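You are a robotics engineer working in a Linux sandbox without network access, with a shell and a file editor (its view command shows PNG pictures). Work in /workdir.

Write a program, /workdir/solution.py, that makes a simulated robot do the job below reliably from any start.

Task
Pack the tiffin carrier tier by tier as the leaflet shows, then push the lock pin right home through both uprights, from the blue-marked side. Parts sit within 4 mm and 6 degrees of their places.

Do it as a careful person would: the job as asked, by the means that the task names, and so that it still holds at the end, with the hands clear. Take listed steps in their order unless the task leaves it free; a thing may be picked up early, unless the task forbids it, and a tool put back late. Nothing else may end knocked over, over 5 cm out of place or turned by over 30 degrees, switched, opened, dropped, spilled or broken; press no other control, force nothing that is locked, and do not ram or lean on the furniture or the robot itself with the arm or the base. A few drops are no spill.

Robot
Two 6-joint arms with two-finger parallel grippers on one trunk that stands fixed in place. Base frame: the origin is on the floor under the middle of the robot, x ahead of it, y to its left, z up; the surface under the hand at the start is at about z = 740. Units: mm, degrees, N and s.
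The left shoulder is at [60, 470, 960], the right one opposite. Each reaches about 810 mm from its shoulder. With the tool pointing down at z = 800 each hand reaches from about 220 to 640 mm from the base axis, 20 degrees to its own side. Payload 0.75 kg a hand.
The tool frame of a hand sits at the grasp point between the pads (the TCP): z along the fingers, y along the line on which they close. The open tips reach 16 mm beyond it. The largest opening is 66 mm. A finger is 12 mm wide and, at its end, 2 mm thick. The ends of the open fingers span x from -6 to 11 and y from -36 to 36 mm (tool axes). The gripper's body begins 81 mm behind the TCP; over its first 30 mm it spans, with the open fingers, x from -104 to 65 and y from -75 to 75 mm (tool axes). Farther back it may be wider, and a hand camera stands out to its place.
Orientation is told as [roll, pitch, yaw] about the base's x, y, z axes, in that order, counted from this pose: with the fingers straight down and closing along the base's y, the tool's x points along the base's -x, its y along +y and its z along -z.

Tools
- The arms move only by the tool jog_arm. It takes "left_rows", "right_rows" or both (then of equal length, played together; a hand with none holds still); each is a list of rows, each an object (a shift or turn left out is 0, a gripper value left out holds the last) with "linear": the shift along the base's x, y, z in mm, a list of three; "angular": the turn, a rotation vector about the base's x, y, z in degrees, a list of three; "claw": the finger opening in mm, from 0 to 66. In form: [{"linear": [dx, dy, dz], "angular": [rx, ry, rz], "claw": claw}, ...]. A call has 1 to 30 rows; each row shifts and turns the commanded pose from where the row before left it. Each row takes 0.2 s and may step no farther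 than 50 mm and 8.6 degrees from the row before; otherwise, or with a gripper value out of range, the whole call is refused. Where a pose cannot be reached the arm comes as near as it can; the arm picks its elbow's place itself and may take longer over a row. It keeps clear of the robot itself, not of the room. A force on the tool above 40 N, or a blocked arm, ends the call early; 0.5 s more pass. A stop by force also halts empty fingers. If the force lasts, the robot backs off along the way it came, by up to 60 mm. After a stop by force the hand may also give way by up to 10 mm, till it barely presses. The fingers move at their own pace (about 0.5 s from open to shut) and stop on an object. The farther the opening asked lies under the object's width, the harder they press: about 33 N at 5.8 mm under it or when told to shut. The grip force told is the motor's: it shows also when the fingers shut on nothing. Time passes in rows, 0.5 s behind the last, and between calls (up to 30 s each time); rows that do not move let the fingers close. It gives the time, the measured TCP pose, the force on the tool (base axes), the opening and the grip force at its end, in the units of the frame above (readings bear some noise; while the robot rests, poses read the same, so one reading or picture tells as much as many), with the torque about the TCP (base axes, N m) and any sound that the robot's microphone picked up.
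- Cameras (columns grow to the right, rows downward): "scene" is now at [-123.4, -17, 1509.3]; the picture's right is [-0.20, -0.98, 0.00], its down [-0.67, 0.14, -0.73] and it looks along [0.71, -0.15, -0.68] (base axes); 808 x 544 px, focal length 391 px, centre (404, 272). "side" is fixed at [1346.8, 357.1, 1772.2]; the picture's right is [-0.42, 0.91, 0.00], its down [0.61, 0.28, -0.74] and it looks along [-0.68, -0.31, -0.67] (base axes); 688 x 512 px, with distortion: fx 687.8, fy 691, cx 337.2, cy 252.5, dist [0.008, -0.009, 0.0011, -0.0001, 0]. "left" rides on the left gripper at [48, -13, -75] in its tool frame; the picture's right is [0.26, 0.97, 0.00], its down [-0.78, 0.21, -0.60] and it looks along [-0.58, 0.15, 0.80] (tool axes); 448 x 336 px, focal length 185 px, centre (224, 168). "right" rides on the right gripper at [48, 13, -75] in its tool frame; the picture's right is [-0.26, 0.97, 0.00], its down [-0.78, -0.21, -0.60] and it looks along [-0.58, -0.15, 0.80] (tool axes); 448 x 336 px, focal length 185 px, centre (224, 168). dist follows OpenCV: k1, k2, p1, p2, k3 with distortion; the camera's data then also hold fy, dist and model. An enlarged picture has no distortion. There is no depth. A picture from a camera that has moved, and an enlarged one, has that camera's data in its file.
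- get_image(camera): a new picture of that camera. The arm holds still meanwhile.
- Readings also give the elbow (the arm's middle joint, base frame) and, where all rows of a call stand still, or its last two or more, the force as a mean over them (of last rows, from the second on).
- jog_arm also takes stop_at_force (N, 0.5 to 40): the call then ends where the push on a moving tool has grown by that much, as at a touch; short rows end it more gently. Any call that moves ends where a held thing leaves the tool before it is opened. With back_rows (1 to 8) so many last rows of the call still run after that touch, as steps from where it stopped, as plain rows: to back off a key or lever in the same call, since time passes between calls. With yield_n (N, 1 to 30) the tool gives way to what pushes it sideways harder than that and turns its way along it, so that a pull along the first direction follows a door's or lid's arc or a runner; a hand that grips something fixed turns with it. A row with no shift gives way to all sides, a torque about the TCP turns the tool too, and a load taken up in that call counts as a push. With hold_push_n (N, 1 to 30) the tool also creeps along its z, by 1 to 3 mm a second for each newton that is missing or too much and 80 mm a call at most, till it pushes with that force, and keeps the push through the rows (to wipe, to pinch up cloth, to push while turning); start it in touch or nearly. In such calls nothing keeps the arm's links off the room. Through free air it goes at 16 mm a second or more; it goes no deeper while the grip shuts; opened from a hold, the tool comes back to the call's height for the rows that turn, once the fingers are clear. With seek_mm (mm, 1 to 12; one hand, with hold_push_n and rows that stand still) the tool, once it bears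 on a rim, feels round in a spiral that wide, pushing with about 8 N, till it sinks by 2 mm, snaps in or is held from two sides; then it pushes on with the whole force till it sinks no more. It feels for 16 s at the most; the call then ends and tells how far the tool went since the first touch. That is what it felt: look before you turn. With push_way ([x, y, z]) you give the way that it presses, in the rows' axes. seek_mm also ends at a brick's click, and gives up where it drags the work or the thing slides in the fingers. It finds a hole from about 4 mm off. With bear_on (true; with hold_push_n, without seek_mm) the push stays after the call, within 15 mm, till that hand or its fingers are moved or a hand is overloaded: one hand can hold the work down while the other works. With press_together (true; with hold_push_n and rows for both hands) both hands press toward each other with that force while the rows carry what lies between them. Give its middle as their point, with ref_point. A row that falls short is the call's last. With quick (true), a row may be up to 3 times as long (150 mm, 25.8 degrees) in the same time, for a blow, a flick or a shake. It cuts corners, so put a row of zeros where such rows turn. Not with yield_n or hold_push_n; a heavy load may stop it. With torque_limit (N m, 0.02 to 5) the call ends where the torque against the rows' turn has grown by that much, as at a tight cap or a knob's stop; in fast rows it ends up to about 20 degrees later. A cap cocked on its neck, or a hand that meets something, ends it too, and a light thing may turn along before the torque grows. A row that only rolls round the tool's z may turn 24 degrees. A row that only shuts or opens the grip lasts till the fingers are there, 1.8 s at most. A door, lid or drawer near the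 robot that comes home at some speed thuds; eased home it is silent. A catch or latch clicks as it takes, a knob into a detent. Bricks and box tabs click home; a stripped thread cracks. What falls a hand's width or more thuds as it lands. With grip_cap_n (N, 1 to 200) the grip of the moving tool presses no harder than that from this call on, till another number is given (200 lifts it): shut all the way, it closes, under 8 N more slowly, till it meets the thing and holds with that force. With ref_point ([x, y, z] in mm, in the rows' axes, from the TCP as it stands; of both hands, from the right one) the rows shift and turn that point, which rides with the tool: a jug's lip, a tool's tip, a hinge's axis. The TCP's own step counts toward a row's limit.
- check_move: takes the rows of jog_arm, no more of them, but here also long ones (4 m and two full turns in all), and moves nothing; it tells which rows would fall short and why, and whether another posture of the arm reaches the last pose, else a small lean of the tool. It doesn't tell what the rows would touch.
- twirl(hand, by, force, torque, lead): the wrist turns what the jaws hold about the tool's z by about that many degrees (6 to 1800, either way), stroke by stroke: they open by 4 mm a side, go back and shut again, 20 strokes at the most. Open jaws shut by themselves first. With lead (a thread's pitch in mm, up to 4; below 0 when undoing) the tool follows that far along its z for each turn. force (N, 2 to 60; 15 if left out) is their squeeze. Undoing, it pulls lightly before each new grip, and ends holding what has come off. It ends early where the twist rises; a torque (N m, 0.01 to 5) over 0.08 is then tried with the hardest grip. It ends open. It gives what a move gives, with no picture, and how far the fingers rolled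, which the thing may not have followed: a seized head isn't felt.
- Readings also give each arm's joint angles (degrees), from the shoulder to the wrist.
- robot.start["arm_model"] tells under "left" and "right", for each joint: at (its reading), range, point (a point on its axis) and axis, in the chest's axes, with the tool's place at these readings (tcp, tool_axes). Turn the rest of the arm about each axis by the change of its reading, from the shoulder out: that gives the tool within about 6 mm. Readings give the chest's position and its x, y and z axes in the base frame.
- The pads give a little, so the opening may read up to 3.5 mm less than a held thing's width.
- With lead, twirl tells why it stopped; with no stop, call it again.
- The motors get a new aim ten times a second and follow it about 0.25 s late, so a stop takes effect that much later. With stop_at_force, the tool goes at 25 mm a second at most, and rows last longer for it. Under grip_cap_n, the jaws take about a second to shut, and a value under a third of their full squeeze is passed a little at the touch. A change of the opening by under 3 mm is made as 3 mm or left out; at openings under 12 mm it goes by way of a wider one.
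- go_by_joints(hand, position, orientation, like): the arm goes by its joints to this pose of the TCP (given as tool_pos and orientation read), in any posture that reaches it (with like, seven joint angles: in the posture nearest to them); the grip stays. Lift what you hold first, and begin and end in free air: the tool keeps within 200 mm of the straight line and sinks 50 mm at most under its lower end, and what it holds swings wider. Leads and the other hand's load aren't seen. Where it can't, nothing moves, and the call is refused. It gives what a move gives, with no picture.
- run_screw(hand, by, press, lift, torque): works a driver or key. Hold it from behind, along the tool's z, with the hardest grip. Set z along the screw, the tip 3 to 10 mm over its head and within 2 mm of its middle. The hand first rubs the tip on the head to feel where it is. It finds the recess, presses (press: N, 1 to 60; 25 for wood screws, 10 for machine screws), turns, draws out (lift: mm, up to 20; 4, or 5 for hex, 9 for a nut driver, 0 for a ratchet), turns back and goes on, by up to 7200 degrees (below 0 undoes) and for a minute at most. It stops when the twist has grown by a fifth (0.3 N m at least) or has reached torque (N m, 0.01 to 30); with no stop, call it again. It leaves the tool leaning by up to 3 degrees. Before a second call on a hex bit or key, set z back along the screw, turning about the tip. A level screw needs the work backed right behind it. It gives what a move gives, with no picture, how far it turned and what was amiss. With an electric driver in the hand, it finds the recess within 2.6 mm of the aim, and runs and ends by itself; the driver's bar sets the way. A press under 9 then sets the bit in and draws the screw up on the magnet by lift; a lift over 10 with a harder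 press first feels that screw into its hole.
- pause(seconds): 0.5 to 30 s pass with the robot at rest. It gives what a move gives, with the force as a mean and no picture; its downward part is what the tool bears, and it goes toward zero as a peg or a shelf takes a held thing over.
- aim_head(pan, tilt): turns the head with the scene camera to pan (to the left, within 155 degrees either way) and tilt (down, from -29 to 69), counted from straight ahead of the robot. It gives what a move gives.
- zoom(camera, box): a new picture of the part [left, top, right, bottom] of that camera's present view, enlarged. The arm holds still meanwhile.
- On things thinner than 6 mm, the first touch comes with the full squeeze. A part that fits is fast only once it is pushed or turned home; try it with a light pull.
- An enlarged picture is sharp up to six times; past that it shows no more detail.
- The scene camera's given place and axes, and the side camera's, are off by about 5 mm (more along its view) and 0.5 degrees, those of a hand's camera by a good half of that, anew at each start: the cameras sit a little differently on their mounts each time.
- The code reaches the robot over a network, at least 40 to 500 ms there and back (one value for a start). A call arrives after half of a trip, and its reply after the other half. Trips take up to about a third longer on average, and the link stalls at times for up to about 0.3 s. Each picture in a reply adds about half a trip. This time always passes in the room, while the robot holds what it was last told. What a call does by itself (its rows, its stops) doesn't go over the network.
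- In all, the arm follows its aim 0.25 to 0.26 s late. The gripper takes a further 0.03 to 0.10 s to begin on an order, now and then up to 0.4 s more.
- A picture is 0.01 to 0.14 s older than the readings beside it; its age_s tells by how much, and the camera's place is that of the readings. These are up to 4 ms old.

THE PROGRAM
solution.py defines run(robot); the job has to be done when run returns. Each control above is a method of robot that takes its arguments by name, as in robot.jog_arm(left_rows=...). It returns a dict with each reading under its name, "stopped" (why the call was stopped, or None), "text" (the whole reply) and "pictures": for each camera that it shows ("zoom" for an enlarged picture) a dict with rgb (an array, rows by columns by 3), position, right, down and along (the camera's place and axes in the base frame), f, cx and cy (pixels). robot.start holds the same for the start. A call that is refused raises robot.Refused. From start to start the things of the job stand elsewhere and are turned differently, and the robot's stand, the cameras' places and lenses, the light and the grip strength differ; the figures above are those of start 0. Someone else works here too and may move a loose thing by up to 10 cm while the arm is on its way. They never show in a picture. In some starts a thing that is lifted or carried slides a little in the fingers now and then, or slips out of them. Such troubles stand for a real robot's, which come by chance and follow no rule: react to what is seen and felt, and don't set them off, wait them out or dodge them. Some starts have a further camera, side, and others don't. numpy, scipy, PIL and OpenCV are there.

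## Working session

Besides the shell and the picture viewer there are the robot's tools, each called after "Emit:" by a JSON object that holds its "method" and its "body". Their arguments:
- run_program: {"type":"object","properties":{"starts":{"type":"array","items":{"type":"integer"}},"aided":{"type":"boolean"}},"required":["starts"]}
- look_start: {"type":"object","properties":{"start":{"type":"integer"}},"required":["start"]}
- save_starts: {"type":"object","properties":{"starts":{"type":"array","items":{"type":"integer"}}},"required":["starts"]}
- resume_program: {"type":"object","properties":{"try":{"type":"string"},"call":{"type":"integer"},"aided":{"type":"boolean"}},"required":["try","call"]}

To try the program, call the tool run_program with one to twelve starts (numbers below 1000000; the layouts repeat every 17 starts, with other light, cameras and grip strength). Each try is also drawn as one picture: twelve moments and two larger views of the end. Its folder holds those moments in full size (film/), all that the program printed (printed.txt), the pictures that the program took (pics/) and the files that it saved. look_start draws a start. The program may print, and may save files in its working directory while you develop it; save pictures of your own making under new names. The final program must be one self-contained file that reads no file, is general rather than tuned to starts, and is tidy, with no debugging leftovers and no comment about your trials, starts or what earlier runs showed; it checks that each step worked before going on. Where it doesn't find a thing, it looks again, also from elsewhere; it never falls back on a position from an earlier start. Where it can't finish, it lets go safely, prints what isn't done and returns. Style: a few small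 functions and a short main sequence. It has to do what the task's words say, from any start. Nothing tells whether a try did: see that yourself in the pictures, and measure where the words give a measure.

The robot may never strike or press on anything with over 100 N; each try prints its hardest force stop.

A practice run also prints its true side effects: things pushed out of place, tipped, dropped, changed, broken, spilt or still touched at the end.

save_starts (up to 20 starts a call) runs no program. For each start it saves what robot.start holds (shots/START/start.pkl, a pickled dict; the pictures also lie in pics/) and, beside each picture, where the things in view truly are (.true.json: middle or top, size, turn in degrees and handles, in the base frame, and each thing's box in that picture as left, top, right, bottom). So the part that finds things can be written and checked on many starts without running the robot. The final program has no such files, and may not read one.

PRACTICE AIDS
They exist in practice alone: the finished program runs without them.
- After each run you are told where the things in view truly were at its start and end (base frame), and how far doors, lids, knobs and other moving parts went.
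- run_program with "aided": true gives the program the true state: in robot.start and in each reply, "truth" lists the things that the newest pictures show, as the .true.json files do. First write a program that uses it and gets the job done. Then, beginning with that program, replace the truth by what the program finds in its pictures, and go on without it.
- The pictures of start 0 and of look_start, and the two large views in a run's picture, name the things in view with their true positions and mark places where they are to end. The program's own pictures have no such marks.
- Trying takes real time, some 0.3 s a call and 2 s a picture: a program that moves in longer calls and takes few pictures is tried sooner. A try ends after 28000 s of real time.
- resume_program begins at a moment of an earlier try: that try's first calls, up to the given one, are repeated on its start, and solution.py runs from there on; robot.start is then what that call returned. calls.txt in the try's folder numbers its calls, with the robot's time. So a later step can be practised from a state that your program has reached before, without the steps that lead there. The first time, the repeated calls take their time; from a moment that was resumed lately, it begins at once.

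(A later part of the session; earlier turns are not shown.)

View /workdir/runs/002_start1/pics/000_scene.png

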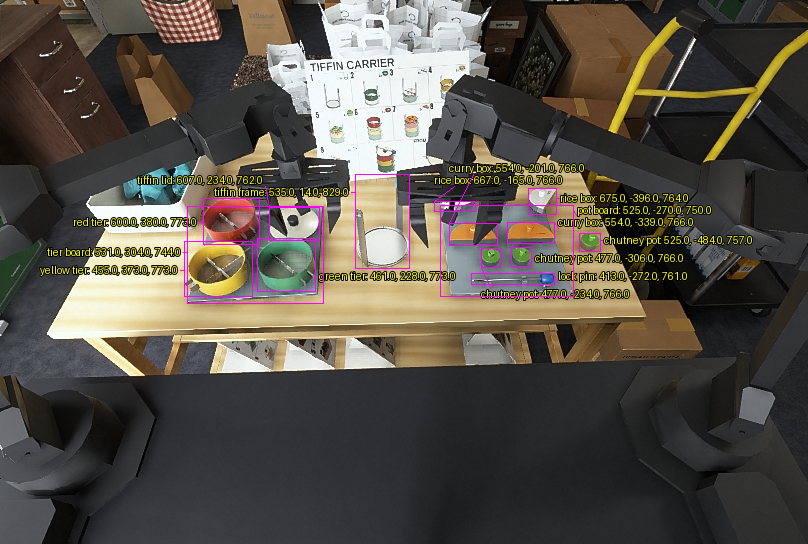

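```bash
cd /workdir; cat > tab.py <<'E'
import json,glob,pickle
for s in range(17):
    d={}
    for f in glob.glob(f'shots/{s}/pics/*.true.json'):
        for t in json.load(open(f))['things']:
            d[(t['name'],tuple(t['centre']))]=t
    st=pickle.load(open(f'shots/{s}/start.pkl','rb'))
    print('==',s,st['left_tool_pos'],st['right_tool_pos'],st['head pan, tilt'],list(st['pictures']),st['chest position'],[ (p['rgb'].shape,p['f']) for p in st['pictures'].values()], st['pictures']['scene']['position'])
    for k in sorted(d):
        t=d[k]; print('   ',t['name'],t['centre'],t['size'],t['yaw'],t['tilt'],t['foot_top_z'])
E
python3 tab.py
python3 - <<'E'
from PIL import Image
ims=[Image.open(f'/workdir/shots/{s}/pics/000_scene.png').convert('RGB') for s in range(17)]
for k in range(0,17,6):
    W=Image.new('RGB',(808*2,544*3))
    for i,im in enumerate(ims[k:k+6]):
        W.paste(im,((i%2)*808,(i//2)*544))
    W.save(f'/workdir/pics/mont{k}.png')
E
```

```text
== 0 [283.3, 58.0, 1057.6] [393.4, -315.1, 1040.0] [-11.5, 43.2] ['scene', 'right', 'left', 'side'] [0.1, -0.0, 959.9] [((544, 808, 3), 390.6), ((336, 448, 3), 184.8), ((336, 448, 3), 184.8), ((512, 688, 3), 687.8)] [-123.4  -17.  1509.3]
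    chutney pot [352.0, -58.0, 757.0] [42.0, 42.0, 34.0] 2.0 0 [740.0, 774.0]
    chutney pot [354.0, -163.0, 757.0] [42.0, 42.0, 34.0] -118.0 0 [740.0, 774.0]
    chutney pot [427.0, -406.0, 766.0] [42.0, 42.0, 34.0] -90.0 0 [749.0, 783.0]
    chutney pot [429.0, -345.0, 766.0] [42.0, 42.0, 34.0] 83.0 0 [749.0, 783.0]
    curry box [504.0, -439.0, 766.0] [110.0, 52.0, 34.0] -90.0 0 [749.0, 783.0]
    curry box [548.0, -328.0, 766.0] [110.0, 52.0, 34.0] 169.0 0 [749.0, 783.0]
    green tier [397.0, 118.0, 773.0] [152.0, 120.0, 48.0] 47.0 0 [749.0, 797.0]
    lock pin [363.0, -372.0, 761.0] [24.0, 24.0, 182.0] 93.0 90 [749.0, 773.0]
    pot board [475.0, -370.0, 750.0] [270.0, 280.0, 21.0] -90.0 0 [740.0, 761.0]
    red tier [538.0, 269.0, 773.0] [152.0, 120.0, 48.0] 47.0 0 [749.0, 797.0]
    rice box [398.0, -572.0, 757.0] [110.0, 52.0, 34.0] -169.0 0 [740.0, 774.0]
    rice box [584.0, -439.0, 766.0] [110.0, 52.0, 34.0] -90.0 0 [749.0, 783.0]
    tier board [468.0, 194.0, 744.0] [280.0, 280.0, 9.0] -88.0 0 [740.0, 749.0]
    tiffin frame [528.0, -103.0, 829.0] [141.0, 128.0, 179.0] -121.0 0 [740.0, 919.0]
    tiffin lid [609.0, 77.0, 762.0] [120.0, 121.0, 26.0] -172.0 0 [749.0, 775.0]
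    yellow tier [392.0, 264.0, 773.0] [152.0, 120.0, 48.0] -43.0 0 [749.0, 797.0]
== 1 [330.8, 126.1, 1031.9] [273.7, -91.4, 1057.4] [-1.8, 51.9] ['scene', 'right', 'left', 'side'] [0.0, -0.1, 959.8] [((544, 808, 3), 412.6), ((336, 448, 3), 184.8), ((336, 448, 3), 184.8), ((512, 688, 3), 687.8)] [-129.7   -2.3 1496.9]
    chutney pot [477.0, -306.0, 766.0] [42.0, 42.0, 34.0] -90.0 0 [749.0, 783.0]
    chutney pot [477.0, -234.0, 766.0] [42.0, 42.0, 34.0] -90.0 0 [749.0, 783.0]
    chutney pot [525.0, -484.0, 757.0] [42.0, 42.0, 34.0] -173.0 0 [740.0, 774.0]
    chutney pot [677.0, -289.0, 763.0] [42.0, 42.0, 34.0] 92.0 21 [739.0, 787.0]
    curry box [554.0, -339.0, 766.0] [110.0, 52.0, 34.0] -90.0 0 [749.0, 783.0]
    curry box [554.0, -201.0, 766.0] [110.0, 52.0, 34.0] -90.0 0 [749.0, 783.0]
    green tier [461.0, 228.0, 773.0] [152.0, 120.0, 48.0] 48.0 0 [749.0, 797.0]
    lock pin [413.0, -272.0, 761.0] [24.0, 24.0, 182.0] 91.0 90 [749.0, 773.0]
    pot board [525.0, -270.0, 750.0] [270.0, 280.0, 21.0] -90.0 0 [740.0, 761.0]
    red tier [600.0, 380.0, 773.0] [152.0, 120.0, 48.0] 48.0 0 [749.0, 797.0]
    rice box [667.0, -165.0, 766.0] [110.0, 52.0, 34.0] 72.0 14 [739.0, 793.0]
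    rice box [675.0, -396.0, 764.0] [110.0, 52.0, 34.0] -34.0 12 [735.0, 794.0]
    tier board [531.0, 304.0, 744.0] [280.0, 280.0, 9.0] -87.0 0 [740.0, 749.0]
    tiffin frame [535.0, 14.0, 829.0] [141.0, 128.0, 179.0] -37.0 0 [740.0, 919.0]
    tiffin lid [607.0, 234.0, 762.0] [120.0, 121.0, 26.0] -87.0 0 [749.0, 775.0]
    yellow tier [455.0, 373.0, 773.0] [152.0, 120.0, 48.0] -42.0 0 [749.0, 797.0]
== 2 [346.7, 62.5, 964.0] [304.2, -180.6, 1086.7] [3.7, 55.5] ['scene', 'right', 'left', 'side'] [0.1, -0.0, 960.1] [((544, 808, 3), 355.7), ((336, 448, 3), 184.8), ((336, 448, 3), 184.8), ((512, 688, 3), 417.6)] [-133.6    4.8 1492.1]
    chutney pot [349.0, -90.0, 757.0] [42.0, 42.0, 34.0] -45.0 0 [740.0, 774.0]
    chutney pot [425.0, -297.0, 766.0] [42.0, 42.0, 34.0] -87.0 0 [749.0, 783.0]
    chutney pot [429.0, -368.0, 766.0] [42.0, 42.0, 34.0] -87.0 0 [749.0, 783.0]
    chutney pot [623.0, -147.0, 757.0] [42.0, 42.0, 34.0] 97.0 0 [740.0, 774.0]
    curry box [395.0, -506.0, 761.0] [110.0, 52.0, 34.0] -155.0 8 [737.0, 785.0]
    curry box [500.0, -259.0, 766.0] [110.0, 52.0, 34.0] -87.0 0 [749.0, 783.0]
    green tier [419.0, 157.0, 773.0] [152.0, 120.0, 48.0] 161.0 0 [749.0, 797.0]
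    lock pin [363.0, -338.0, 761.0] [24.0, 24.0, 182.0] 95.0 90 [749.0, 773.0]
    pot board [475.0, -330.0, 750.0] [270.0, 280.0, 21.0] -87.0 0 [740.0, 761.0]
    red tier [624.0, 279.0, 772.0] [152.0, 120.0, 48.0] 173.0 9 [736.0, 808.0]
    rice box [580.0, -254.0, 766.0] [110.0, 52.0, 34.0] -87.0 0 [749.0, 784.0]
    rice box [651.0, -510.0, 757.0] [110.0, 52.0, 34.0] 26.0 0 [740.0, 774.0]
    tier board [471.0, 234.0, 744.0] [280.0, 280.0, 9.0] -97.0 0 [740.0, 749.0]
    tiffin frame [487.0, -76.0, 829.0] [141.0, 128.0, 179.0] -170.0 0 [740.0, 919.0]
    tiffin lid [590.0, 140.0, 762.0] [120.0, 121.0, 26.0] -90.0 0 [749.0, 775.0]
    yellow tier [397.0, 417.0, 770.0] [152.0, 120.0, 48.0] 0.0 6 [738.0, 801.0]
== 3 [345.0, 79.1, 1032.1] [305.8, -177.9, 1084.4] [-5.5, 43.5] ['scene', 'right', 'left', 'side'] [-0.1, -0.2, 960.1] [((544, 808, 3), 387.0), ((336, 448, 3), 184.8), ((336, 448, 3), 184.8), ((512, 688, 3), 687.8)] [-122.3   -8.2 1508.8]
    chutney pot [427.0, -284.0, 766.0] [42.0, 42.0, 34.0] -90.0 0 [749.0, 783.0]
    chutney pot [440.0, -344.0, 766.0] [42.0, 42.0, 34.0] -2.0 0 [749.0, 783.0]
    chutney pot [631.0, -324.0, 762.0] [42.0, 42.0, 34.0] -22.0 17 [738.0, 787.0]
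    chutney pot [665.0, -219.0, 757.0] [42.0, 42.0, 34.0] 62.0 0 [740.0, 774.0]
    curry box [464.0, -516.0, 757.0] [110.0, 52.0, 34.0] -28.0 0 [740.0, 775.0]
    curry box [504.0, -251.0, 766.0] [110.0, 52.0, 34.0] -90.0 0 [749.0, 783.0]
    green tier [452.0, 177.0, 773.0] [152.0, 120.0, 48.0] 47.0 0 [749.0, 797.0]
    lock pin [363.0, -322.0, 761.0] [24.0, 24.0, 182.0] 91.0 90 [749.0, 773.0]
    pot board [475.0, -320.0, 750.0] [270.0, 280.0, 21.0] -90.0 0 [740.0, 761.0]
    red tier [592.0, 329.0, 773.0] [152.0, 120.0, 48.0] 47.0 0 [749.0, 797.0]
    rice box [634.0, -54.0, 757.0] [110.0, 52.0, 34.0] 85.0 0 [740.0, 774.0]
    rice box [655.0, -413.0, 762.0] [110.0, 52.0, 34.0] -174.0 6 [739.0, 786.0]
    tier board [522.0, 253.0, 744.0] [280.0, 280.0, 9.0] -88.0 0 [740.0, 749.0]
    tiffin frame [490.0, -77.0, 829.0] [141.0, 128.0, 179.0] 11.0 0 [740.0, 919.0]
    tiffin lid [598.0, 182.0, 762.0] [120.0, 121.0, 26.0] -88.0 0 [749.0, 775.0]
    yellow tier [446.0, 323.0, 773.0] [152.0, 120.0, 48.0] -43.0 0 [749.0, 797.0]
== 4 [342.7, 239.9, 1020.3] [284.2, -49.9, 1044.1] [1.3, 53.1] ['scene', 'right', 'left', 'side'] [0.0, 0.1, 960.0] [((544, 808, 3), 323.2), ((336, 448, 3), 184.8), ((336, 448, 3), 184.8), ((512, 688, 3), 587.3)] [-130.9    1.7 1495.2]
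    chutney pot [283.0, 15.0, 757.0] [42.0, 42.0, 34.0] -102.0 0 [740.0, 774.0]
    chutney pot [367.0, -111.0, 766.0] [42.0, 42.0, 34.0] -137.0 0 [749.0, 783.0]
    chutney pot [399.0, -209.0, 766.0] [42.0, 42.0, 34.0] 36.0 0 [749.0, 783.0]
    chutney pot [666.0, -265.0, 757.0] [42.0, 42.0, 34.0] 12.0 0 [740.0, 774.0]
    curry box [370.0, -391.0, 757.0] [110.0, 52.0, 34.0] -166.0 0 [740.0, 774.0]
    curry box [454.0, -101.0, 766.0] [110.0, 52.0, 34.0] -90.0 0 [749.0, 784.0]
    green tier [304.0, 262.0, 772.0] [152.0, 120.0, 48.0] -85.0 9 [736.0, 808.0]
    lock pin [313.0, -172.0, 761.0] [24.0, 24.0, 182.0] 92.0 90 [749.0, 773.0]
    pot board [425.0, -170.0, 750.0] [270.0, 280.0, 21.0] -90.0 0 [740.0, 761.0]
    red tier [498.0, 483.0, 773.0] [152.0, 120.0, 48.0] 45.0 0 [749.0, 797.0]
    rice box [531.0, -347.0, 761.0] [110.0, 52.0, 34.0] -123.0 7 [737.0, 786.0]
    rice box [581.0, 95.0, 757.0] [110.0, 52.0, 34.0] 94.0 0 [740.0, 774.0]
    tier board [425.0, 410.0, 744.0] [280.0, 280.0, 9.0] -90.0 0 [740.0, 749.0]
    tiffin frame [405.0, 74.0, 829.0] [141.0, 128.0, 179.0] -103.0 0 [740.0, 919.0]
    tiffin lid [498.0, 337.0, 762.0] [120.0, 121.0, 26.0] -90.0 0 [749.0, 775.0]
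    yellow tier [352.0, 483.0, 773.0] [152.0, 120.0, 48.0] -45.0 0 [749.0, 797.0]
== 5 [306.8, 178.0, 1069.9] [337.8, -100.2, 999.7] [0.7, 54.5] ['scene', 'right', 'left', 'side'] [-0.0, -0.0, 959.9] [((544, 808, 3), 336.0), ((336, 448, 3), 184.8), ((336, 448, 3), 184.8), ((512, 688, 3), 544.8)] [-1.3240e+02  9.0000e-01  1.4934e+03]
    chutney pot [316.0, -75.0, 757.0] [42.0, 42.0, 34.0] -37.0 0 [740.0, 774.0]
    chutney pot [435.0, -169.0, 766.0] [42.0, 42.0, 34.0] -88.0 0 [749.0, 783.0]
    chutney pot [437.0, -241.0, 766.0] [42.0, 42.0, 34.0] -88.0 0 [749.0, 783.0]
    chutney pot [490.0, -448.0, 757.0] [42.0, 42.0, 34.0] 171.0 0 [740.0, 774.0]
    curry box [512.0, -133.0, 766.0] [110.0, 52.0, 34.0] -89.0 0 [749.0, 784.0]
    curry box [528.0, -328.0, 766.0] [110.0, 52.0, 34.0] 66.0 0 [749.0, 783.0]
    green tier [360.0, 295.0, 773.0] [152.0, 120.0, 48.0] 42.0 0 [749.0, 797.0]
    lock pin [372.0, -208.0, 761.0] [24.0, 24.0, 182.0] 94.0 90 [749.0, 773.0]
    pot board [484.0, -203.0, 750.0] [270.0, 280.0, 21.0] -88.0 0 [740.0, 761.0]
    red tier [514.0, 432.0, 773.0] [152.0, 120.0, 48.0] 42.0 0 [749.0, 797.0]
    rice box [623.0, 105.0, 757.0] [110.0, 52.0, 34.0] -74.0 0 [740.0, 774.0]
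    rice box [689.0, -343.0, 757.0] [110.0, 52.0, 34.0] 141.0 0 [740.0, 774.0]
    tier board [437.0, 363.0, 744.0] [280.0, 280.0, 9.0] -93.0 0 [740.0, 749.0]
    tiffin frame [457.0, 74.0, 829.0] [141.0, 128.0, 179.0] -19.0 0 [740.0, 919.0]
    tiffin lid [506.0, 286.0, 762.0] [120.0, 121.0, 26.0] -93.0 0 [749.0, 775.0]
    yellow tier [368.0, 440.0, 773.0] [152.0, 120.0, 48.0] -48.0 0 [749.0, 797.0]
== 6 [372.4, 190.2, 995.2] [392.9, -137.1, 964.1] [10.4, 53.1] ['scene', 'right', 'left', 'side'] [-0.2, 0.0, 960.0] [((544, 808, 3), 387.3), ((336, 448, 3), 184.8), ((336, 448, 3), 184.8), ((512, 688, 3), 557.2)] [-132.    13.8 1495.2]
    chutney pot [346.0, -71.0, 762.0] [42.0, 42.0, 34.0] 166.0 18 [738.0, 787.0]
    chutney pot [377.0, -256.0, 766.0] [42.0, 42.0, 34.0] -90.0 0 [749.0, 783.0]
    chutney pot [377.0, -184.0, 766.0] [42.0, 42.0, 34.0] -90.0 0 [749.0, 783.0]
    chutney pot [403.0, -426.0, 757.0] [42.0, 42.0, 34.0] 97.0 0 [740.0, 774.0]
    curry box [454.0, -151.0, 766.0] [110.0, 52.0, 34.0] -90.0 0 [749.0, 783.0]
    curry box [508.0, -393.0, 763.0] [110.0, 52.0, 34.0] 84.0 6 [740.0, 785.0]
    green tier [347.0, 286.0, 773.0] [152.0, 120.0, 48.0] 42.0 0 [749.0, 797.0]
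    lock pin [313.0, -222.0, 761.0] [24.0, 24.0, 182.0] 93.0 90 [749.0, 773.0]
    pot board [425.0, -220.0, 750.0] [270.0, 280.0, 21.0] -90.0 0 [740.0, 761.0]
    red tier [501.0, 423.0, 773.0] [152.0, 120.0, 48.0] 42.0 0 [749.0, 797.0]
    rice box [534.0, -151.0, 766.0] [110.0, 52.0, 34.0] -90.0 0 [749.0, 783.0]
    rice box [636.0, -326.0, 757.0] [110.0, 52.0, 34.0] 0.0 0 [740.0, 774.0]
    tier board [424.0, 354.0, 744.0] [280.0, 280.0, 9.0] -93.0 0 [740.0, 749.0]
    tiffin frame [512.0, 30.0, 829.0] [141.0, 128.0, 179.0] 62.0 0 [740.0, 919.0]
    tiffin lid [542.0, 215.0, 762.0] [120.0, 121.0, 26.0] -107.0 0 [749.0, 775.0]
    yellow tier [355.0, 431.0, 773.0] [152.0, 120.0, 48.0] -48.0 0 [749.0, 797.0]
== 7 [269.6, 106.2, 1061.2] [323.1, -144.5, 1056.6] [4.9, 42.2] ['scene', 'right', 'left', 'side'] [0.1, -0.1, 960.2] [((544, 808, 3), 322.9), ((336, 448, 3), 184.8), ((336, 448, 3), 184.8), ((512, 688, 3), 458.8)] [-121.3    7.3 1510.6]
    chutney pot [378.0, -503.0, 757.0] [42.0, 42.0, 34.0] 81.0 0 [740.0, 774.0]
    chutney pot [427.0, -284.0, 766.0] [42.0, 42.0, 34.0] -90.0 0 [749.0, 783.0]
    chutney pot [471.0, -351.0, 766.0] [42.0, 42.0, 34.0] -155.0 0 [749.0, 783.0]
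    chutney pot [602.0, -176.0, 764.0] [42.0, 42.0, 34.0] -120.0 25 [736.0, 791.0]
    curry box [493.0, -501.0, 762.0] [110.0, 52.0, 34.0] -87.0 6 [738.0, 786.0]
    curry box [504.0, -251.0, 766.0] [110.0, 52.0, 34.0] -90.0 0 [749.0, 783.0]
    green tier [402.0, 187.0, 773.0] [152.0, 120.0, 48.0] 45.0 0 [749.0, 797.0]
    lock pin [363.0, -322.0, 761.0] [24.0, 24.0, 182.0] 87.0 90 [749.0, 773.0]
    pot board [475.0, -320.0, 750.0] [270.0, 280.0, 21.0] -90.0 0 [740.0, 761.0]
    red tier [548.0, 333.0, 773.0] [152.0, 120.0, 48.0] 45.0 0 [749.0, 797.0]
    rice box [597.0, -379.0, 766.0] [110.0, 52.0, 34.0] -25.0 0 [749.0, 783.0]
    rice box [633.0, -288.0, 764.0] [110.0, 52.0, 34.0] -4.0 8 [739.0, 789.0]
    tier board [475.0, 260.0, 744.0] [280.0, 280.0, 9.0] -90.0 0 [740.0, 749.0]
    tiffin frame [547.0, -54.0, 829.0] [141.0, 128.0, 179.0] 81.0 0 [740.0, 919.0]
    tiffin lid [548.0, 187.0, 762.0] [120.0, 121.0, 26.0] -90.0 0 [749.0, 775.0]
    yellow tier [402.0, 333.0, 773.0] [152.0, 120.0, 48.0] -45.0 0 [749.0, 797.0]
== 8 [319.4, 152.8, 1027.5] [277.3, -81.1, 1075.7] [-1.3, 49.7] ['scene', 'right', 'left', 'side'] [0.1, 0.0, 960.0] [((544, 808, 3), 349.2), ((336, 448, 3), 184.8), ((336, 448, 3), 184.8), ((512, 688, 3), 438.0)] [-127.5   -1.8 1499.8]
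    chutney pot [298.0, -250.0, 757.0] [42.0, 42.0, 34.0] -2.0 0 [740.0, 774.0]
    chutney pot [421.0, -418.0, 757.0] [42.0, 42.0, 34.0] 4.0 0 [740.0, 774.0]
    chutney pot [427.0, -184.0, 766.0] [42.0, 42.0, 34.0] -90.0 0 [749.0, 783.0]
    chutney pot [465.0, -261.0, 766.0] [42.0, 42.0, 34.0] -62.0 0 [749.0, 783.0]
    curry box [504.0, -151.0, 766.0] [110.0, 52.0, 34.0] -90.0 0 [749.0, 784.0]
    curry box [532.0, -424.0, 757.0] [110.0, 52.0, 34.0] 167.0 0 [740.0, 774.0]
    green tier [393.0, 276.0, 773.0] [152.0, 120.0, 48.0] 47.0 0 [749.0, 797.0]
    lock pin [363.0, -222.0, 761.0] [24.0, 24.0, 182.0] 91.0 90 [749.0, 773.0]
    pot board [475.0, -220.0, 750.0] [270.0, 280.0, 21.0] -90.0 0 [740.0, 761.0]
    red tier [533.0, 428.0, 773.0] [152.0, 120.0, 48.0] 47.0 0 [749.0, 797.0]
    rice box [379.0, 32.0, 757.0] [110.0, 52.0, 34.0] 50.0 0 [740.0, 774.0]
    rice box [608.0, -312.0, 766.0] [110.0, 52.0, 34.0] -56.0 0 [749.0, 783.0]
    tier board [463.0, 352.0, 744.0] [280.0, 280.0, 9.0] -88.0 0 [740.0, 749.0]
    tiffin frame [552.0, 30.0, 829.0] [141.0, 128.0, 179.0] 98.0 0 [740.0, 919.0]
    tiffin lid [539.0, 282.0, 762.0] [120.0, 121.0, 26.0] -88.0 0 [749.0, 775.0]
    yellow tier [387.0, 422.0, 773.0] [152.0, 120.0, 48.0] -43.0 0 [749.0, 797.0]
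== 9 [279.4, 76.2, 1083.6] [362.2, -207.9, 1007.8] [-3.2, 49.4] ['scene', 'right', 'left', 'side'] [0.1, 0.2, 960.1] [((544, 808, 3), 318.4), ((336, 448, 3), 184.8), ((336, 448, 3), 184.8), ((512, 688, 3), 630.9)] [-127.3   -4.4 1500.2]
    chutney pot [375.0, -272.0, 766.0] [42.0, 42.0, 34.0] -87.0 0 [749.0, 783.0]
    chutney pot [378.0, -344.0, 766.0] [42.0, 42.0, 34.0] -87.0 0 [749.0, 783.0]
    chutney pot [378.0, -205.0, 766.0] [42.0, 42.0, 34.0] 65.0 0 [749.0, 783.0]
    chutney pot [697.0, -396.0, 757.0] [42.0, 42.0, 34.0] 24.0 0 [740.0, 774.0]
    curry box [330.0, -503.0, 757.0] [110.0, 52.0, 34.0] -175.0 0 [740.0, 774.0]
    curry box [450.0, -235.0, 766.0] [110.0, 52.0, 34.0] -87.0 0 [749.0, 783.0]
    green tier [351.0, 189.0, 773.0] [152.0, 120.0, 48.0] 43.0 0 [749.0, 797.0]
    lock pin [312.0, -313.0, 761.0] [24.0, 24.0, 182.0] 95.0 90 [749.0, 773.0]
    pot board [424.0, -305.0, 750.0] [270.0, 280.0, 21.0] -87.0 0 [740.0, 761.0]
    red tier [501.0, 331.0, 773.0] [152.0, 120.0, 48.0] 43.0 0 [749.0, 797.0]
    rice box [537.0, -369.0, 766.0] [110.0, 52.0, 34.0] -87.0 0 [749.0, 783.0]
    rice box [563.0, -181.0, 766.0] [110.0, 52.0, 34.0] 141.0 9 [740.0, 792.0]
    tier board [426.0, 260.0, 744.0] [280.0, 280.0, 9.0] -92.0 0 [740.0, 749.0]
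    tiffin frame [453.0, -14.0, 829.0] [141.0, 128.0, 179.0] 13.0 0 [740.0, 919.0]
    tiffin lid [497.0, 184.0, 762.0] [120.0, 121.0, 26.0] -92.0 0 [749.0, 775.0]
    yellow tier [355.0, 335.0, 773.0] [152.0, 120.0, 48.0] -47.0 0 [749.0, 797.0]
== 10 [328.5, 129.8, 989.8] [450.6, -294.2, 988.2] [-12.3, 51.0] ['scene', 'right', 'left', 'side'] [-0.1, -0.0, 960.2] [((544, 808, 3), 351.1), ((336, 448, 3), 184.8), ((336, 448, 3), 184.8), ((512, 688, 3), 600.5)] [-130.4  -16.6 1498. ]
    chutney pot [344.0, -498.0, 757.0] [42.0, 42.0, 34.0] 127.0 0 [740.0, 774.0]
    chutney pot [363.0, 8.0, 757.0] [42.0, 42.0, 34.0] -20.0 0 [740.0, 774.0]
    chutney pot [417.0, -306.0, 766.0] [42.0, 42.0, 34.0] 178.0 0 [749.0, 783.0]
    chutney pot [495.0, -369.0, 766.0] [42.0, 42.0, 34.0] 1.0 0 [749.0, 783.0]
    curry box [504.0, -251.0, 766.0] [110.0, 52.0, 34.0] -90.0 0 [749.0, 784.0]
    curry box [512.0, -494.0, 762.0] [110.0, 52.0, 34.0] 96.0 6 [739.0, 786.0]
    green tier [376.0, 165.0, 773.0] [152.0, 120.0, 48.0] 169.0 0 [749.0, 797.0]
    lock pin [363.0, -322.0, 761.0] [24.0, 24.0, 182.0] 91.0 90 [749.0, 773.0]
    pot board [475.0, -320.0, 750.0] [270.0, 280.0, 21.0] -90.0 0 [740.0, 761.0]
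    red tier [554.0, 330.0, 773.0] [152.0, 120.0, 48.0] 40.0 0 [749.0, 797.0]
    rice box [370.0, -151.0, 757.0] [110.0, 52.0, 34.0] 177.0 0 [740.0, 774.0]
    rice box [645.0, -438.0, 762.0] [110.0, 52.0, 34.0] -51.0 9 [736.0, 787.0]
    tier board [475.0, 265.0, 744.0] [280.0, 280.0, 9.0] -95.0 0 [740.0, 749.0]
    tiffin frame [560.0, -58.0, 829.0] [141.0, 128.0, 179.0] 146.0 0 [740.0, 919.0]
    tiffin lid [540.0, 185.0, 762.0] [120.0, 121.0, 26.0] -95.0 0 [749.0, 775.0]
    yellow tier [349.0, 342.0, 773.0] [152.0, 120.0, 48.0] 89.0 0 [749.0, 797.0]
== 11 [259.8, 129.7, 1090.9] [339.9, -93.0, 991.3] [6.4, 47.9] ['scene', 'right', 'left', 'side'] [0.0, -0.1, 960.0] [((544, 808, 3), 317.3), ((336, 448, 3), 184.8), ((336, 448, 3), 184.8), ((512, 688, 3), 534.2)] [-126.2    9.1 1502.5]
    chutney pot [377.0, -306.0, 766.0] [42.0, 42.0, 34.0] -90.0 0 [749.0, 783.0]
    chutney pot [377.0, -234.0, 766.0] [42.0, 42.0, 34.0] -90.0 0 [749.0, 783.0]
    chutney pot [578.0, -57.0, 757.0] [42.0, 42.0, 34.0] -75.0 0 [740.0, 774.0]
    chutney pot [686.0, -359.0, 757.0] [42.0, 42.0, 34.0] -97.0 0 [740.0, 774.0]
    curry box [372.0, -468.0, 757.0] [110.0, 52.0, 34.0] 173.0 0 [740.0, 774.0]
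    curry box [454.0, -201.0, 766.0] [110.0, 52.0, 34.0] -90.0 0 [749.0, 783.0]
    green tier [351.0, 246.0, 773.0] [152.0, 120.0, 48.0] 42.0 0 [749.0, 797.0]
    lock pin [313.0, -272.0, 761.0] [24.0, 24.0, 182.0] 93.0 90 [749.0, 773.0]
    pot board [425.0, -270.0, 750.0] [270.0, 280.0, 21.0] -90.0 0 [740.0, 761.0]
    red tier [506.0, 383.0, 773.0] [152.0, 120.0, 48.0] 42.0 0 [749.0, 797.0]
    rice box [534.0, -339.0, 766.0] [110.0, 52.0, 34.0] -90.0 0 [749.0, 783.0]
    rice box [534.0, -201.0, 766.0] [110.0, 52.0, 34.0] -90.0 0 [749.0, 783.0]
    tier board [429.0, 315.0, 744.0] [280.0, 280.0, 9.0] -93.0 0 [740.0, 749.0]
    tiffin frame [435.0, 51.0, 829.0] [141.0, 128.0, 179.0] 164.0 0 [740.0, 919.0]
    tiffin lid [497.0, 237.0, 762.0] [120.0, 121.0, 26.0] -93.0 0 [749.0, 775.0]
    yellow tier [360.0, 392.0, 773.0] [152.0, 120.0, 48.0] -48.0 0 [749.0, 797.0]
== 12 [349.4, 230.3, 1072.2] [276.5, -83.1, 1073.9] [12.8, 49.7] ['scene', 'right', 'left', 'side'] [-0.2, -0.1, 960.0] [((544, 808, 3), 379.1), ((336, 448, 3), 184.8), ((336, 448, 3), 184.8), ((512, 688, 3), 625.6)] [-129.4   17.7 1499.8]
    chutney pot [419.0, 120.0, 757.0] [42.0, 42.0, 34.0] -89.0 0 [740.0, 774.0]
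    chutney pot [427.0, -206.0, 766.0] [42.0, 42.0, 34.0] -90.0 0 [749.0, 783.0]
    chutney pot [427.0, -134.0, 766.0] [42.0, 42.0, 34.0] -90.0 0 [749.0, 783.0]
    chutney pot [453.0, -389.0, 757.0] [42.0, 42.0, 34.0] 29.0 0 [740.0, 774.0]
    curry box [504.0, -239.0, 766.0] [110.0, 52.0, 34.0] -90.0 0 [749.0, 783.0]
    curry box [504.0, -101.0, 766.0] [110.0, 52.0, 34.0] -90.0 0 [749.0, 784.0]
    green tier [388.0, 299.0, 773.0] [152.0, 120.0, 48.0] -100.0 0 [749.0, 797.0]
    lock pin [363.0, -172.0, 761.0] [24.0, 24.0, 182.0] 95.0 90 [749.0, 773.0]
    pot board [475.0, -170.0, 750.0] [270.0, 280.0, 21.0] -90.0 0 [740.0, 761.0]
    red tier [589.0, 478.0, 773.0] [152.0, 120.0, 48.0] 41.0 0 [749.0, 797.0]
    rice box [417.0, -23.0, 765.0] [110.0, 52.0, 34.0] 93.0 8 [740.0, 790.0]
    rice box [637.0, -304.0, 763.0] [110.0, 52.0, 34.0] -22.0 8 [737.0, 789.0]
    tier board [511.0, 411.0, 744.0] [280.0, 280.0, 9.0] -94.0 0 [740.0, 749.0]
    tiffin frame [552.0, 115.0, 829.0] [141.0, 128.0, 179.0] 178.0 0 [740.0, 919.0]
    tiffin lid [578.0, 332.0, 762.0] [120.0, 121.0, 26.0] -94.0 0 [749.0, 775.0]
    yellow tier [397.0, 548.0, 773.0] [152.0, 120.0, 48.0] -86.0 0 [749.0, 797.0]
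== 13 [329.5, 128.0, 1013.9] [323.4, -142.9, 1051.1] [4.0, 60.9] ['scene', 'right', 'left', 'side'] [-0.1, -0.0, 960.0] [((544, 808, 3), 309.8), ((336, 448, 3), 184.8), ((336, 448, 3), 184.8), ((512, 688, 3), 524.7)] [-139.9    4.7 1485.3]
    chutney pot [245.0, -249.0, 757.0] [42.0, 42.0, 34.0] -11.0 0 [740.0, 774.0]
    chutney pot [332.0, -140.0, 766.0] [42.0, 42.0, 34.0] -22.0 0 [749.0, 783.0]
    chutney pot [377.0, -234.0, 766.0] [42.0, 42.0, 34.0] -90.0 0 [749.0, 783.0]
    chutney pot [394.0, -312.0, 766.0] [42.0, 42.0, 34.0] -180.0 0 [749.0, 783.0]
    curry box [454.0, -339.0, 766.0] [110.0, 52.0, 34.0] -90.0 0 [749.0, 783.0]
    curry box [454.0, -201.0, 766.0] [110.0, 52.0, 34.0] -90.0 0 [749.0, 783.0]
    green tier [352.0, 237.0, 773.0] [152.0, 120.0, 48.0] 45.0 0 [749.0, 797.0]
    lock pin [313.0, -272.0, 761.0] [24.0, 24.0, 182.0] 92.0 90 [749.0, 773.0]
    pot board [425.0, -270.0, 750.0] [270.0, 280.0, 21.0] -90.0 0 [740.0, 761.0]
    red tier [498.0, 383.0, 773.0] [152.0, 120.0, 48.0] 45.0 0 [749.0, 797.0]
    rice box [566.0, -240.0, 766.0] [110.0, 52.0, 34.0] -160.0 0 [749.0, 784.0]
    rice box [589.0, -359.0, 764.0] [110.0, 52.0, 34.0] 176.0 7 [740.0, 787.0]
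    tier board [425.0, 310.0, 744.0] [280.0, 280.0, 9.0] -90.0 0 [740.0, 749.0]
    tiffin frame [461.0, 28.0, 829.0] [141.0, 128.0, 179.0] -63.0 0 [740.0, 919.0]
    tiffin lid [498.0, 237.0, 762.0] [120.0, 121.0, 26.0] -90.0 0 [749.0, 775.0]
    yellow tier [352.0, 383.0, 773.0] [152.0, 120.0, 48.0] -45.0 0 [749.0, 797.0]
== 14 [259.1, 128.6, 1091.8] [330.7, -121.8, 990.6] [2.3, 53.6] ['scene', 'right', 'left', 'side'] [0.1, 0.0, 960.1] [((544, 808, 3), 313.8), ((336, 448, 3), 184.8), ((336, 448, 3), 184.8), ((512, 688, 3), 484.9)] [-131.5    3.1 1494.5]
    chutney pot [328.0, 121.0, 757.0] [42.0, 42.0, 34.0] -121.0 0 [740.0, 774.0]
    chutney pot [439.0, -252.0, 766.0] [42.0, 42.0, 34.0] -89.0 0 [749.0, 783.0]
    chutney pot [439.0, -180.0, 766.0] [42.0, 42.0, 34.0] -89.0 0 [749.0, 783.0]
    chutney pot [685.0, -284.0, 757.0] [42.0, 42.0, 34.0] -174.0 0 [740.0, 774.0]
    curry box [392.0, -425.0, 757.0] [110.0, 52.0, 34.0] -146.0 0 [740.0, 774.0]
    curry box [516.0, -147.0, 766.0] [110.0, 52.0, 34.0] -89.0 0 [749.0, 783.0]
    green tier [399.0, 305.0, 773.0] [152.0, 120.0, 48.0] 39.0 0 [749.0, 797.0]
    lock pin [375.0, -219.0, 761.0] [24.0, 24.0, 182.0] 93.0 90 [749.0, 773.0]
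    pot board [487.0, -216.0, 750.0] [270.0, 280.0, 21.0] -89.0 0 [740.0, 761.0]
    red tier [560.0, 434.0, 773.0] [152.0, 120.0, 48.0] 39.0 0 [749.0, 797.0]
    rice box [596.0, -146.0, 766.0] [110.0, 52.0, 34.0] -90.0 0 [749.0, 783.0]
    rice box [597.0, -284.0, 766.0] [110.0, 52.0, 34.0] -89.0 0 [749.0, 783.0]
    tiffin frame [540.0, 52.0, 829.0] [141.0, 128.0, 179.0] 91.0 0 [740.0, 919.0]
    tiffin lid [544.0, 289.0, 762.0] [120.0, 121.0, 26.0] -96.0 0 [749.0, 775.0]
    yellow tier [415.0, 450.0, 773.0] [152.0, 120.0, 48.0] -51.0 0 [749.0, 797.0]
== 15 [343.1, 240.3, 1091.7] [277.6, -80.4, 1076.9] [10.2, 48.8] ['scene', 'right', 'left', 'side'] [0.0, -0.1, 959.8] [((544, 808, 3), 321.9), ((336, 448, 3), 184.8), ((336, 448, 3), 184.8), ((512, 688, 3), 687.8)] [-127.9   14.3 1501.1]
    chutney pot [274.0, -350.0, 763.0] [42.0, 42.0, 34.0] 86.0 22 [739.0, 788.0]
    chutney pot [358.0, -401.0, 757.0] [42.0, 42.0, 34.0] 15.0 0 [740.0, 774.0]
    chutney pot [377.0, -256.0, 766.0] [42.0, 42.0, 34.0] -90.0 0 [749.0, 783.0]
    chutney pot [377.0, -184.0, 766.0] [42.0, 42.0, 34.0] -90.0 0 [749.0, 783.0]
    curry box [454.0, -289.0, 766.0] [110.0, 52.0, 34.0] -90.0 0 [749.0, 783.0]
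    curry box [454.0, -151.0, 766.0] [110.0, 52.0, 34.0] -90.0 0 [749.0, 783.0]
    green tier [333.0, 275.0, 773.0] [152.0, 120.0, 48.0] 48.0 0 [749.0, 797.0]
    lock pin [313.0, -222.0, 761.0] [24.0, 24.0, 182.0] 93.0 90 [749.0, 773.0]
    pot board [425.0, -220.0, 750.0] [270.0, 280.0, 21.0] -90.0 0 [740.0, 761.0]
    red tier [470.0, 429.0, 773.0] [152.0, 120.0, 48.0] 48.0 0 [749.0, 797.0]
    rice box [554.0, -368.0, 765.0] [110.0, 52.0, 34.0] 79.0 8 [740.0, 790.0]
    rice box [562.0, -82.0, 766.0] [110.0, 52.0, 34.0] -173.0 19 [739.0, 793.0]
    tier board [402.0, 352.0, 744.0] [280.0, 280.0, 9.0] -87.0 0 [740.0, 749.0]
    tiffin frame [440.0, 72.0, 829.0] [141.0, 128.0, 179.0] 88.0 0 [740.0, 919.0]
    tiffin lid [479.0, 283.0, 762.0] [120.0, 121.0, 26.0] -87.0 0 [749.0, 775.0]
    yellow tier [264.0, 469.0, 773.0] [152.0, 120.0, 48.0] -83.0 0 [749.0, 797.0]
== 16 [342.9, 81.2, 963.8] [426.4, -302.2, 1020.1] [4.9, 43.9] ['scene', 'right', 'left', 'side'] [-0.0, 0.1, 960.0] [((544, 808, 3), 365.8), ((336, 448, 3), 184.8), ((336, 448, 3), 184.8), ((512, 688, 3), 687.8)] [-122.6    7.3 1508.1]
    chutney pot [350.0, -21.0, 757.0] [42.0, 42.0, 34.0] 34.0 0 [740.0, 774.0]
    chutney pot [366.0, -315.0, 766.0] [42.0, 42.0, 34.0] -155.0 0 [749.0, 783.0]
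    chutney pot [389.0, -413.0, 766.0] [42.0, 42.0, 34.0] 12.0 0 [749.0, 783.0]
    chutney pot [720.0, -376.0, 757.0] [42.0, 42.0, 34.0] 79.0 0 [740.0, 774.0]
    curry box [454.0, -301.0, 766.0] [110.0, 52.0, 34.0] -90.0 0 [749.0, 784.0]
    curry box [609.0, -576.0, 757.0] [110.0, 52.0, 34.0] -156.0 0 [740.0, 774.0]
    green tier [373.0, 143.0, 773.0] [152.0, 120.0, 48.0] 41.0 0 [749.0, 797.0]
    lock pin [313.0, -372.0, 761.0] [24.0, 24.0, 182.0] 90.0 90 [749.0, 773.0]
    pot board [425.0, -370.0, 750.0] [270.0, 280.0, 21.0] -90.0 0 [740.0, 761.0]
    red tier [528.0, 279.0, 773.0] [152.0, 120.0, 48.0] 41.0 0 [749.0, 797.0]
    rice box [494.0, -418.0, 766.0] [110.0, 52.0, 34.0] -161.0 0 [749.0, 783.0]
    rice box [559.0, -283.0, 766.0] [110.0, 52.0, 34.0] -47.0 0 [749.0, 783.0]
    tier board [450.0, 211.0, 744.0] [280.0, 280.0, 9.0] -94.0 0 [740.0, 749.0]
    tiffin frame [475.0, -98.0, 829.0] [141.0, 128.0, 179.0] 83.0 0 [740.0, 919.0]
    tiffin lid [519.0, 133.0, 762.0] [120.0, 121.0, 26.0] -94.0 0 [749.0, 775.0]
    yellow tier [382.0, 289.0, 773.0] [152.0, 120.0, 48.0] -49.0 0 [749.0, 797.0]
```

View /workdir/pics/mont0.png

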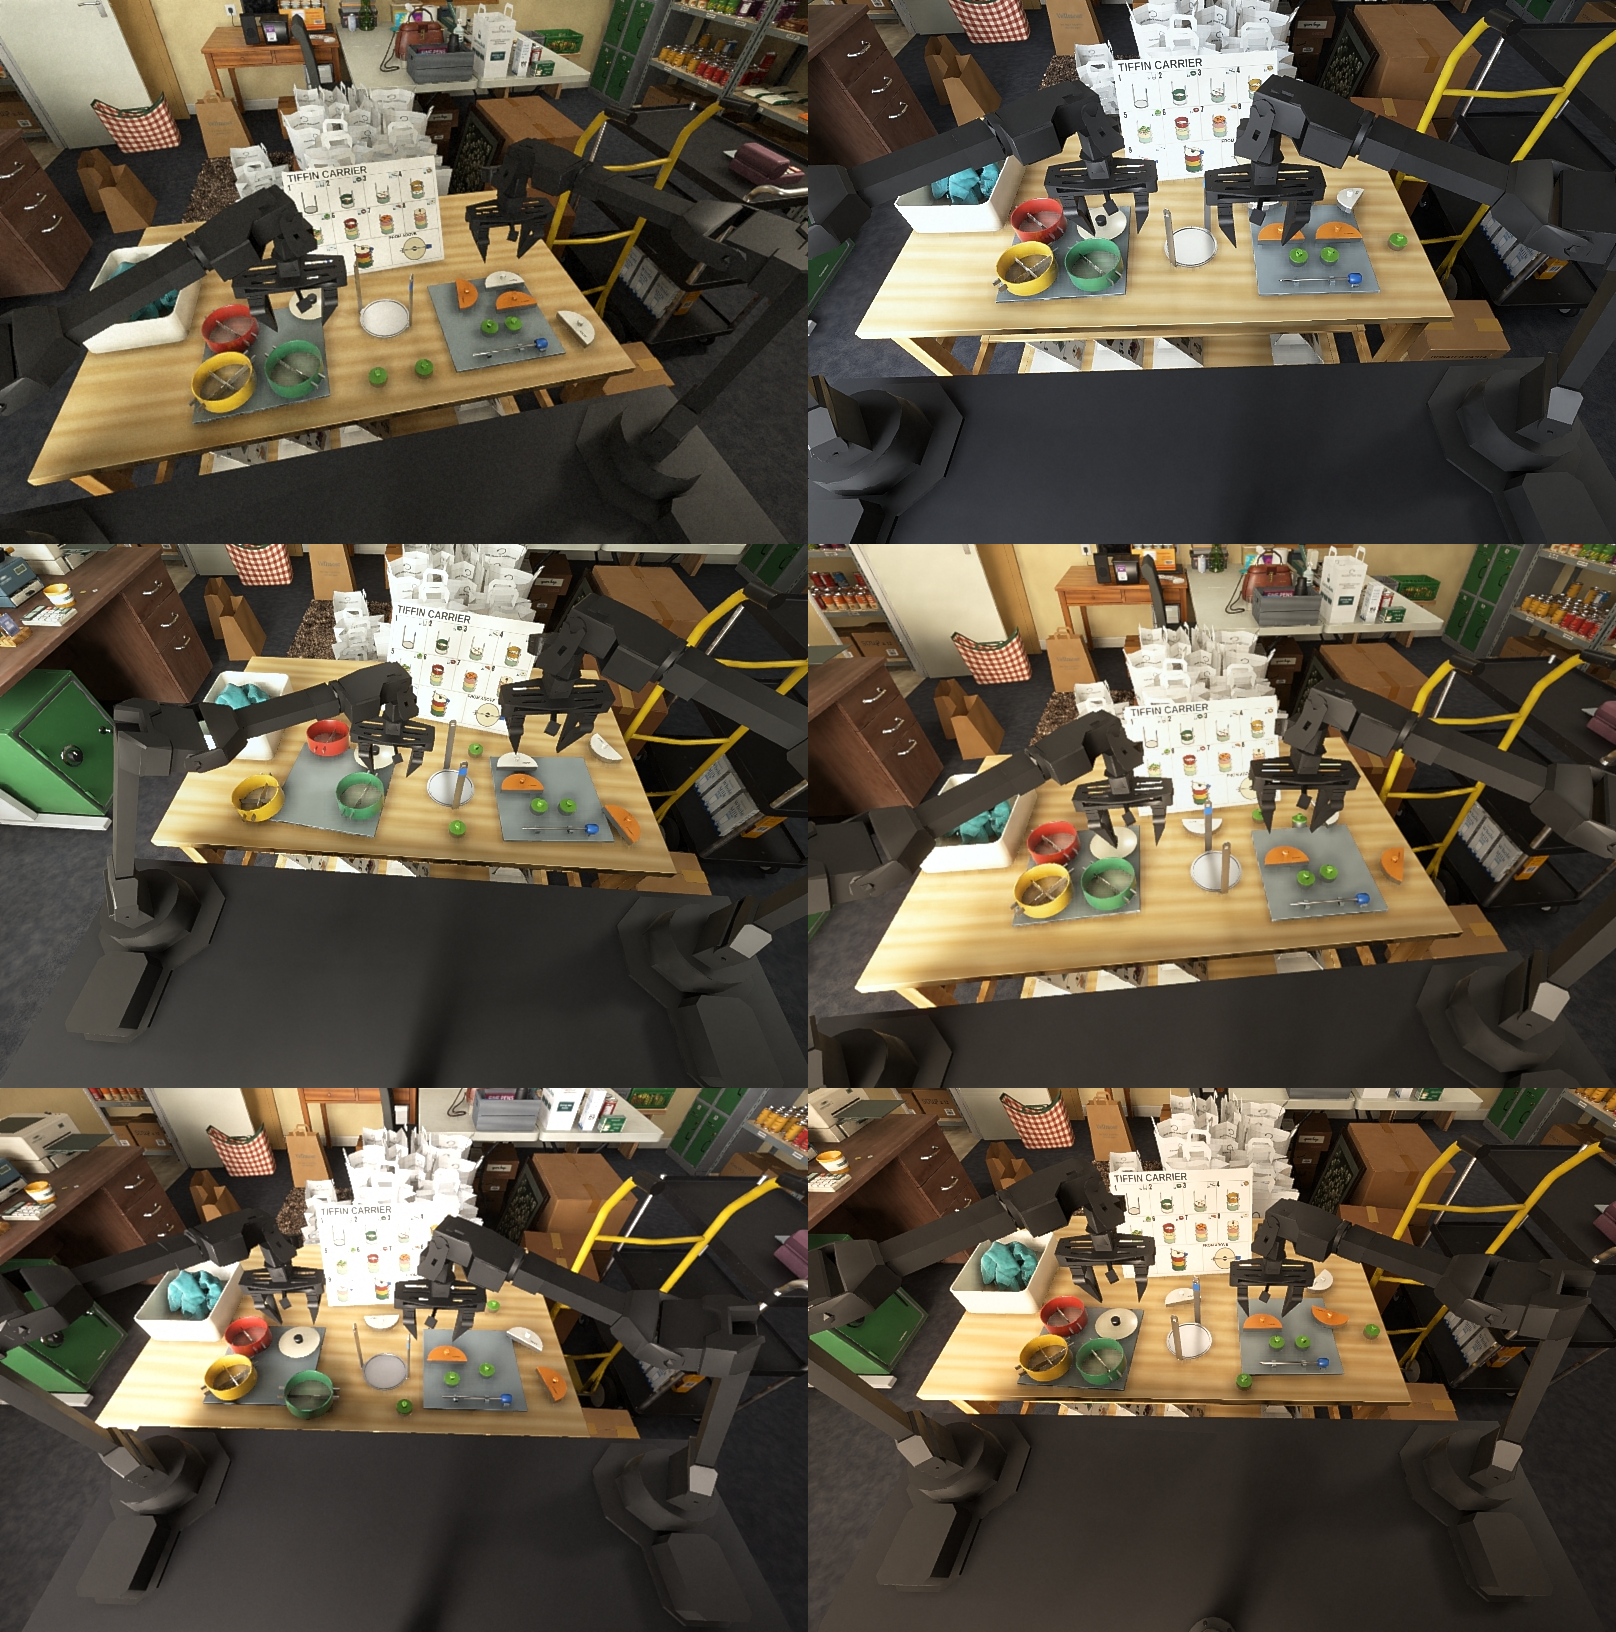

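```bash
cd /workdir; cat > solution.py <<'E'
import numpy as np, pickle
from PIL import Image
def proj(p,X):
    d=np.array(X,float)-p['position']
    z=d@p['along']
    return np.array([p['cx']+p['f']*(d@p['right'])/z,p['cy']+p['f']*(d@p['down'])/z])
def run(robot):
    s=robot.start
    L=np.array([250,520,1080])-s['left_tool_pos']; R=np.array([250,-560,1080])-s['right_tool_pos']
    n=12
    r=robot.jog_arm(left_rows=[{'linear':list(L/n)}]*n,right_rows=[{'linear':list(R/n)}]*n)
    print(r['text']); print(list(r['pictures']))
    r=robot.get_image(camera='scene')
    print(r['text'])
    p=r['pictures']['scene']
    T=s['truth']
    print(T)
    T=T['things'] if isinstance(T,dict) else T
    fr=[t for t in T if t['name']=='tiffin frame'][0]
    c=proj(p,[800,fr['centre'][1],880])
    out=[]
    for box in ([c[0]-110,c[1]-80,c[0]+110,c[1]+80],[c[0]-90,c[1]-70,c[0]+10,c[1]+0],[c[0]-10,c[1]-70,c[0]+90,c[1]+0],[c[0]-90,c[1]-10,c[0]+10,c[1]+60],[c[0]-10,c[1]-10,c[0]+90,c[1]+60]):
        r=robot.zoom(camera='scene',box=[int(b) for b in box]); print(r['text'],{k:v for k,v in r['pictures']['zoom'].items() if k!='rgb'},r['pictures']['zoom']['rgb'].shape)
    for nm in ['tiffin frame','green tier','yellow tier','red tier','tiffin lid','lock pin','curry box','pot board']:
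        t=[t for t in T if t['name']==nm][0]
        c=proj(p,t['centre'])
        w=60 if nm!='pot board' else 110
        r=robot.zoom(camera='scene',box=[int(b) for b in [c[0]-w,c[1]-w*.75,c[0]+w,c[1]+w*.75]])
E
```

```text
(no output)
```

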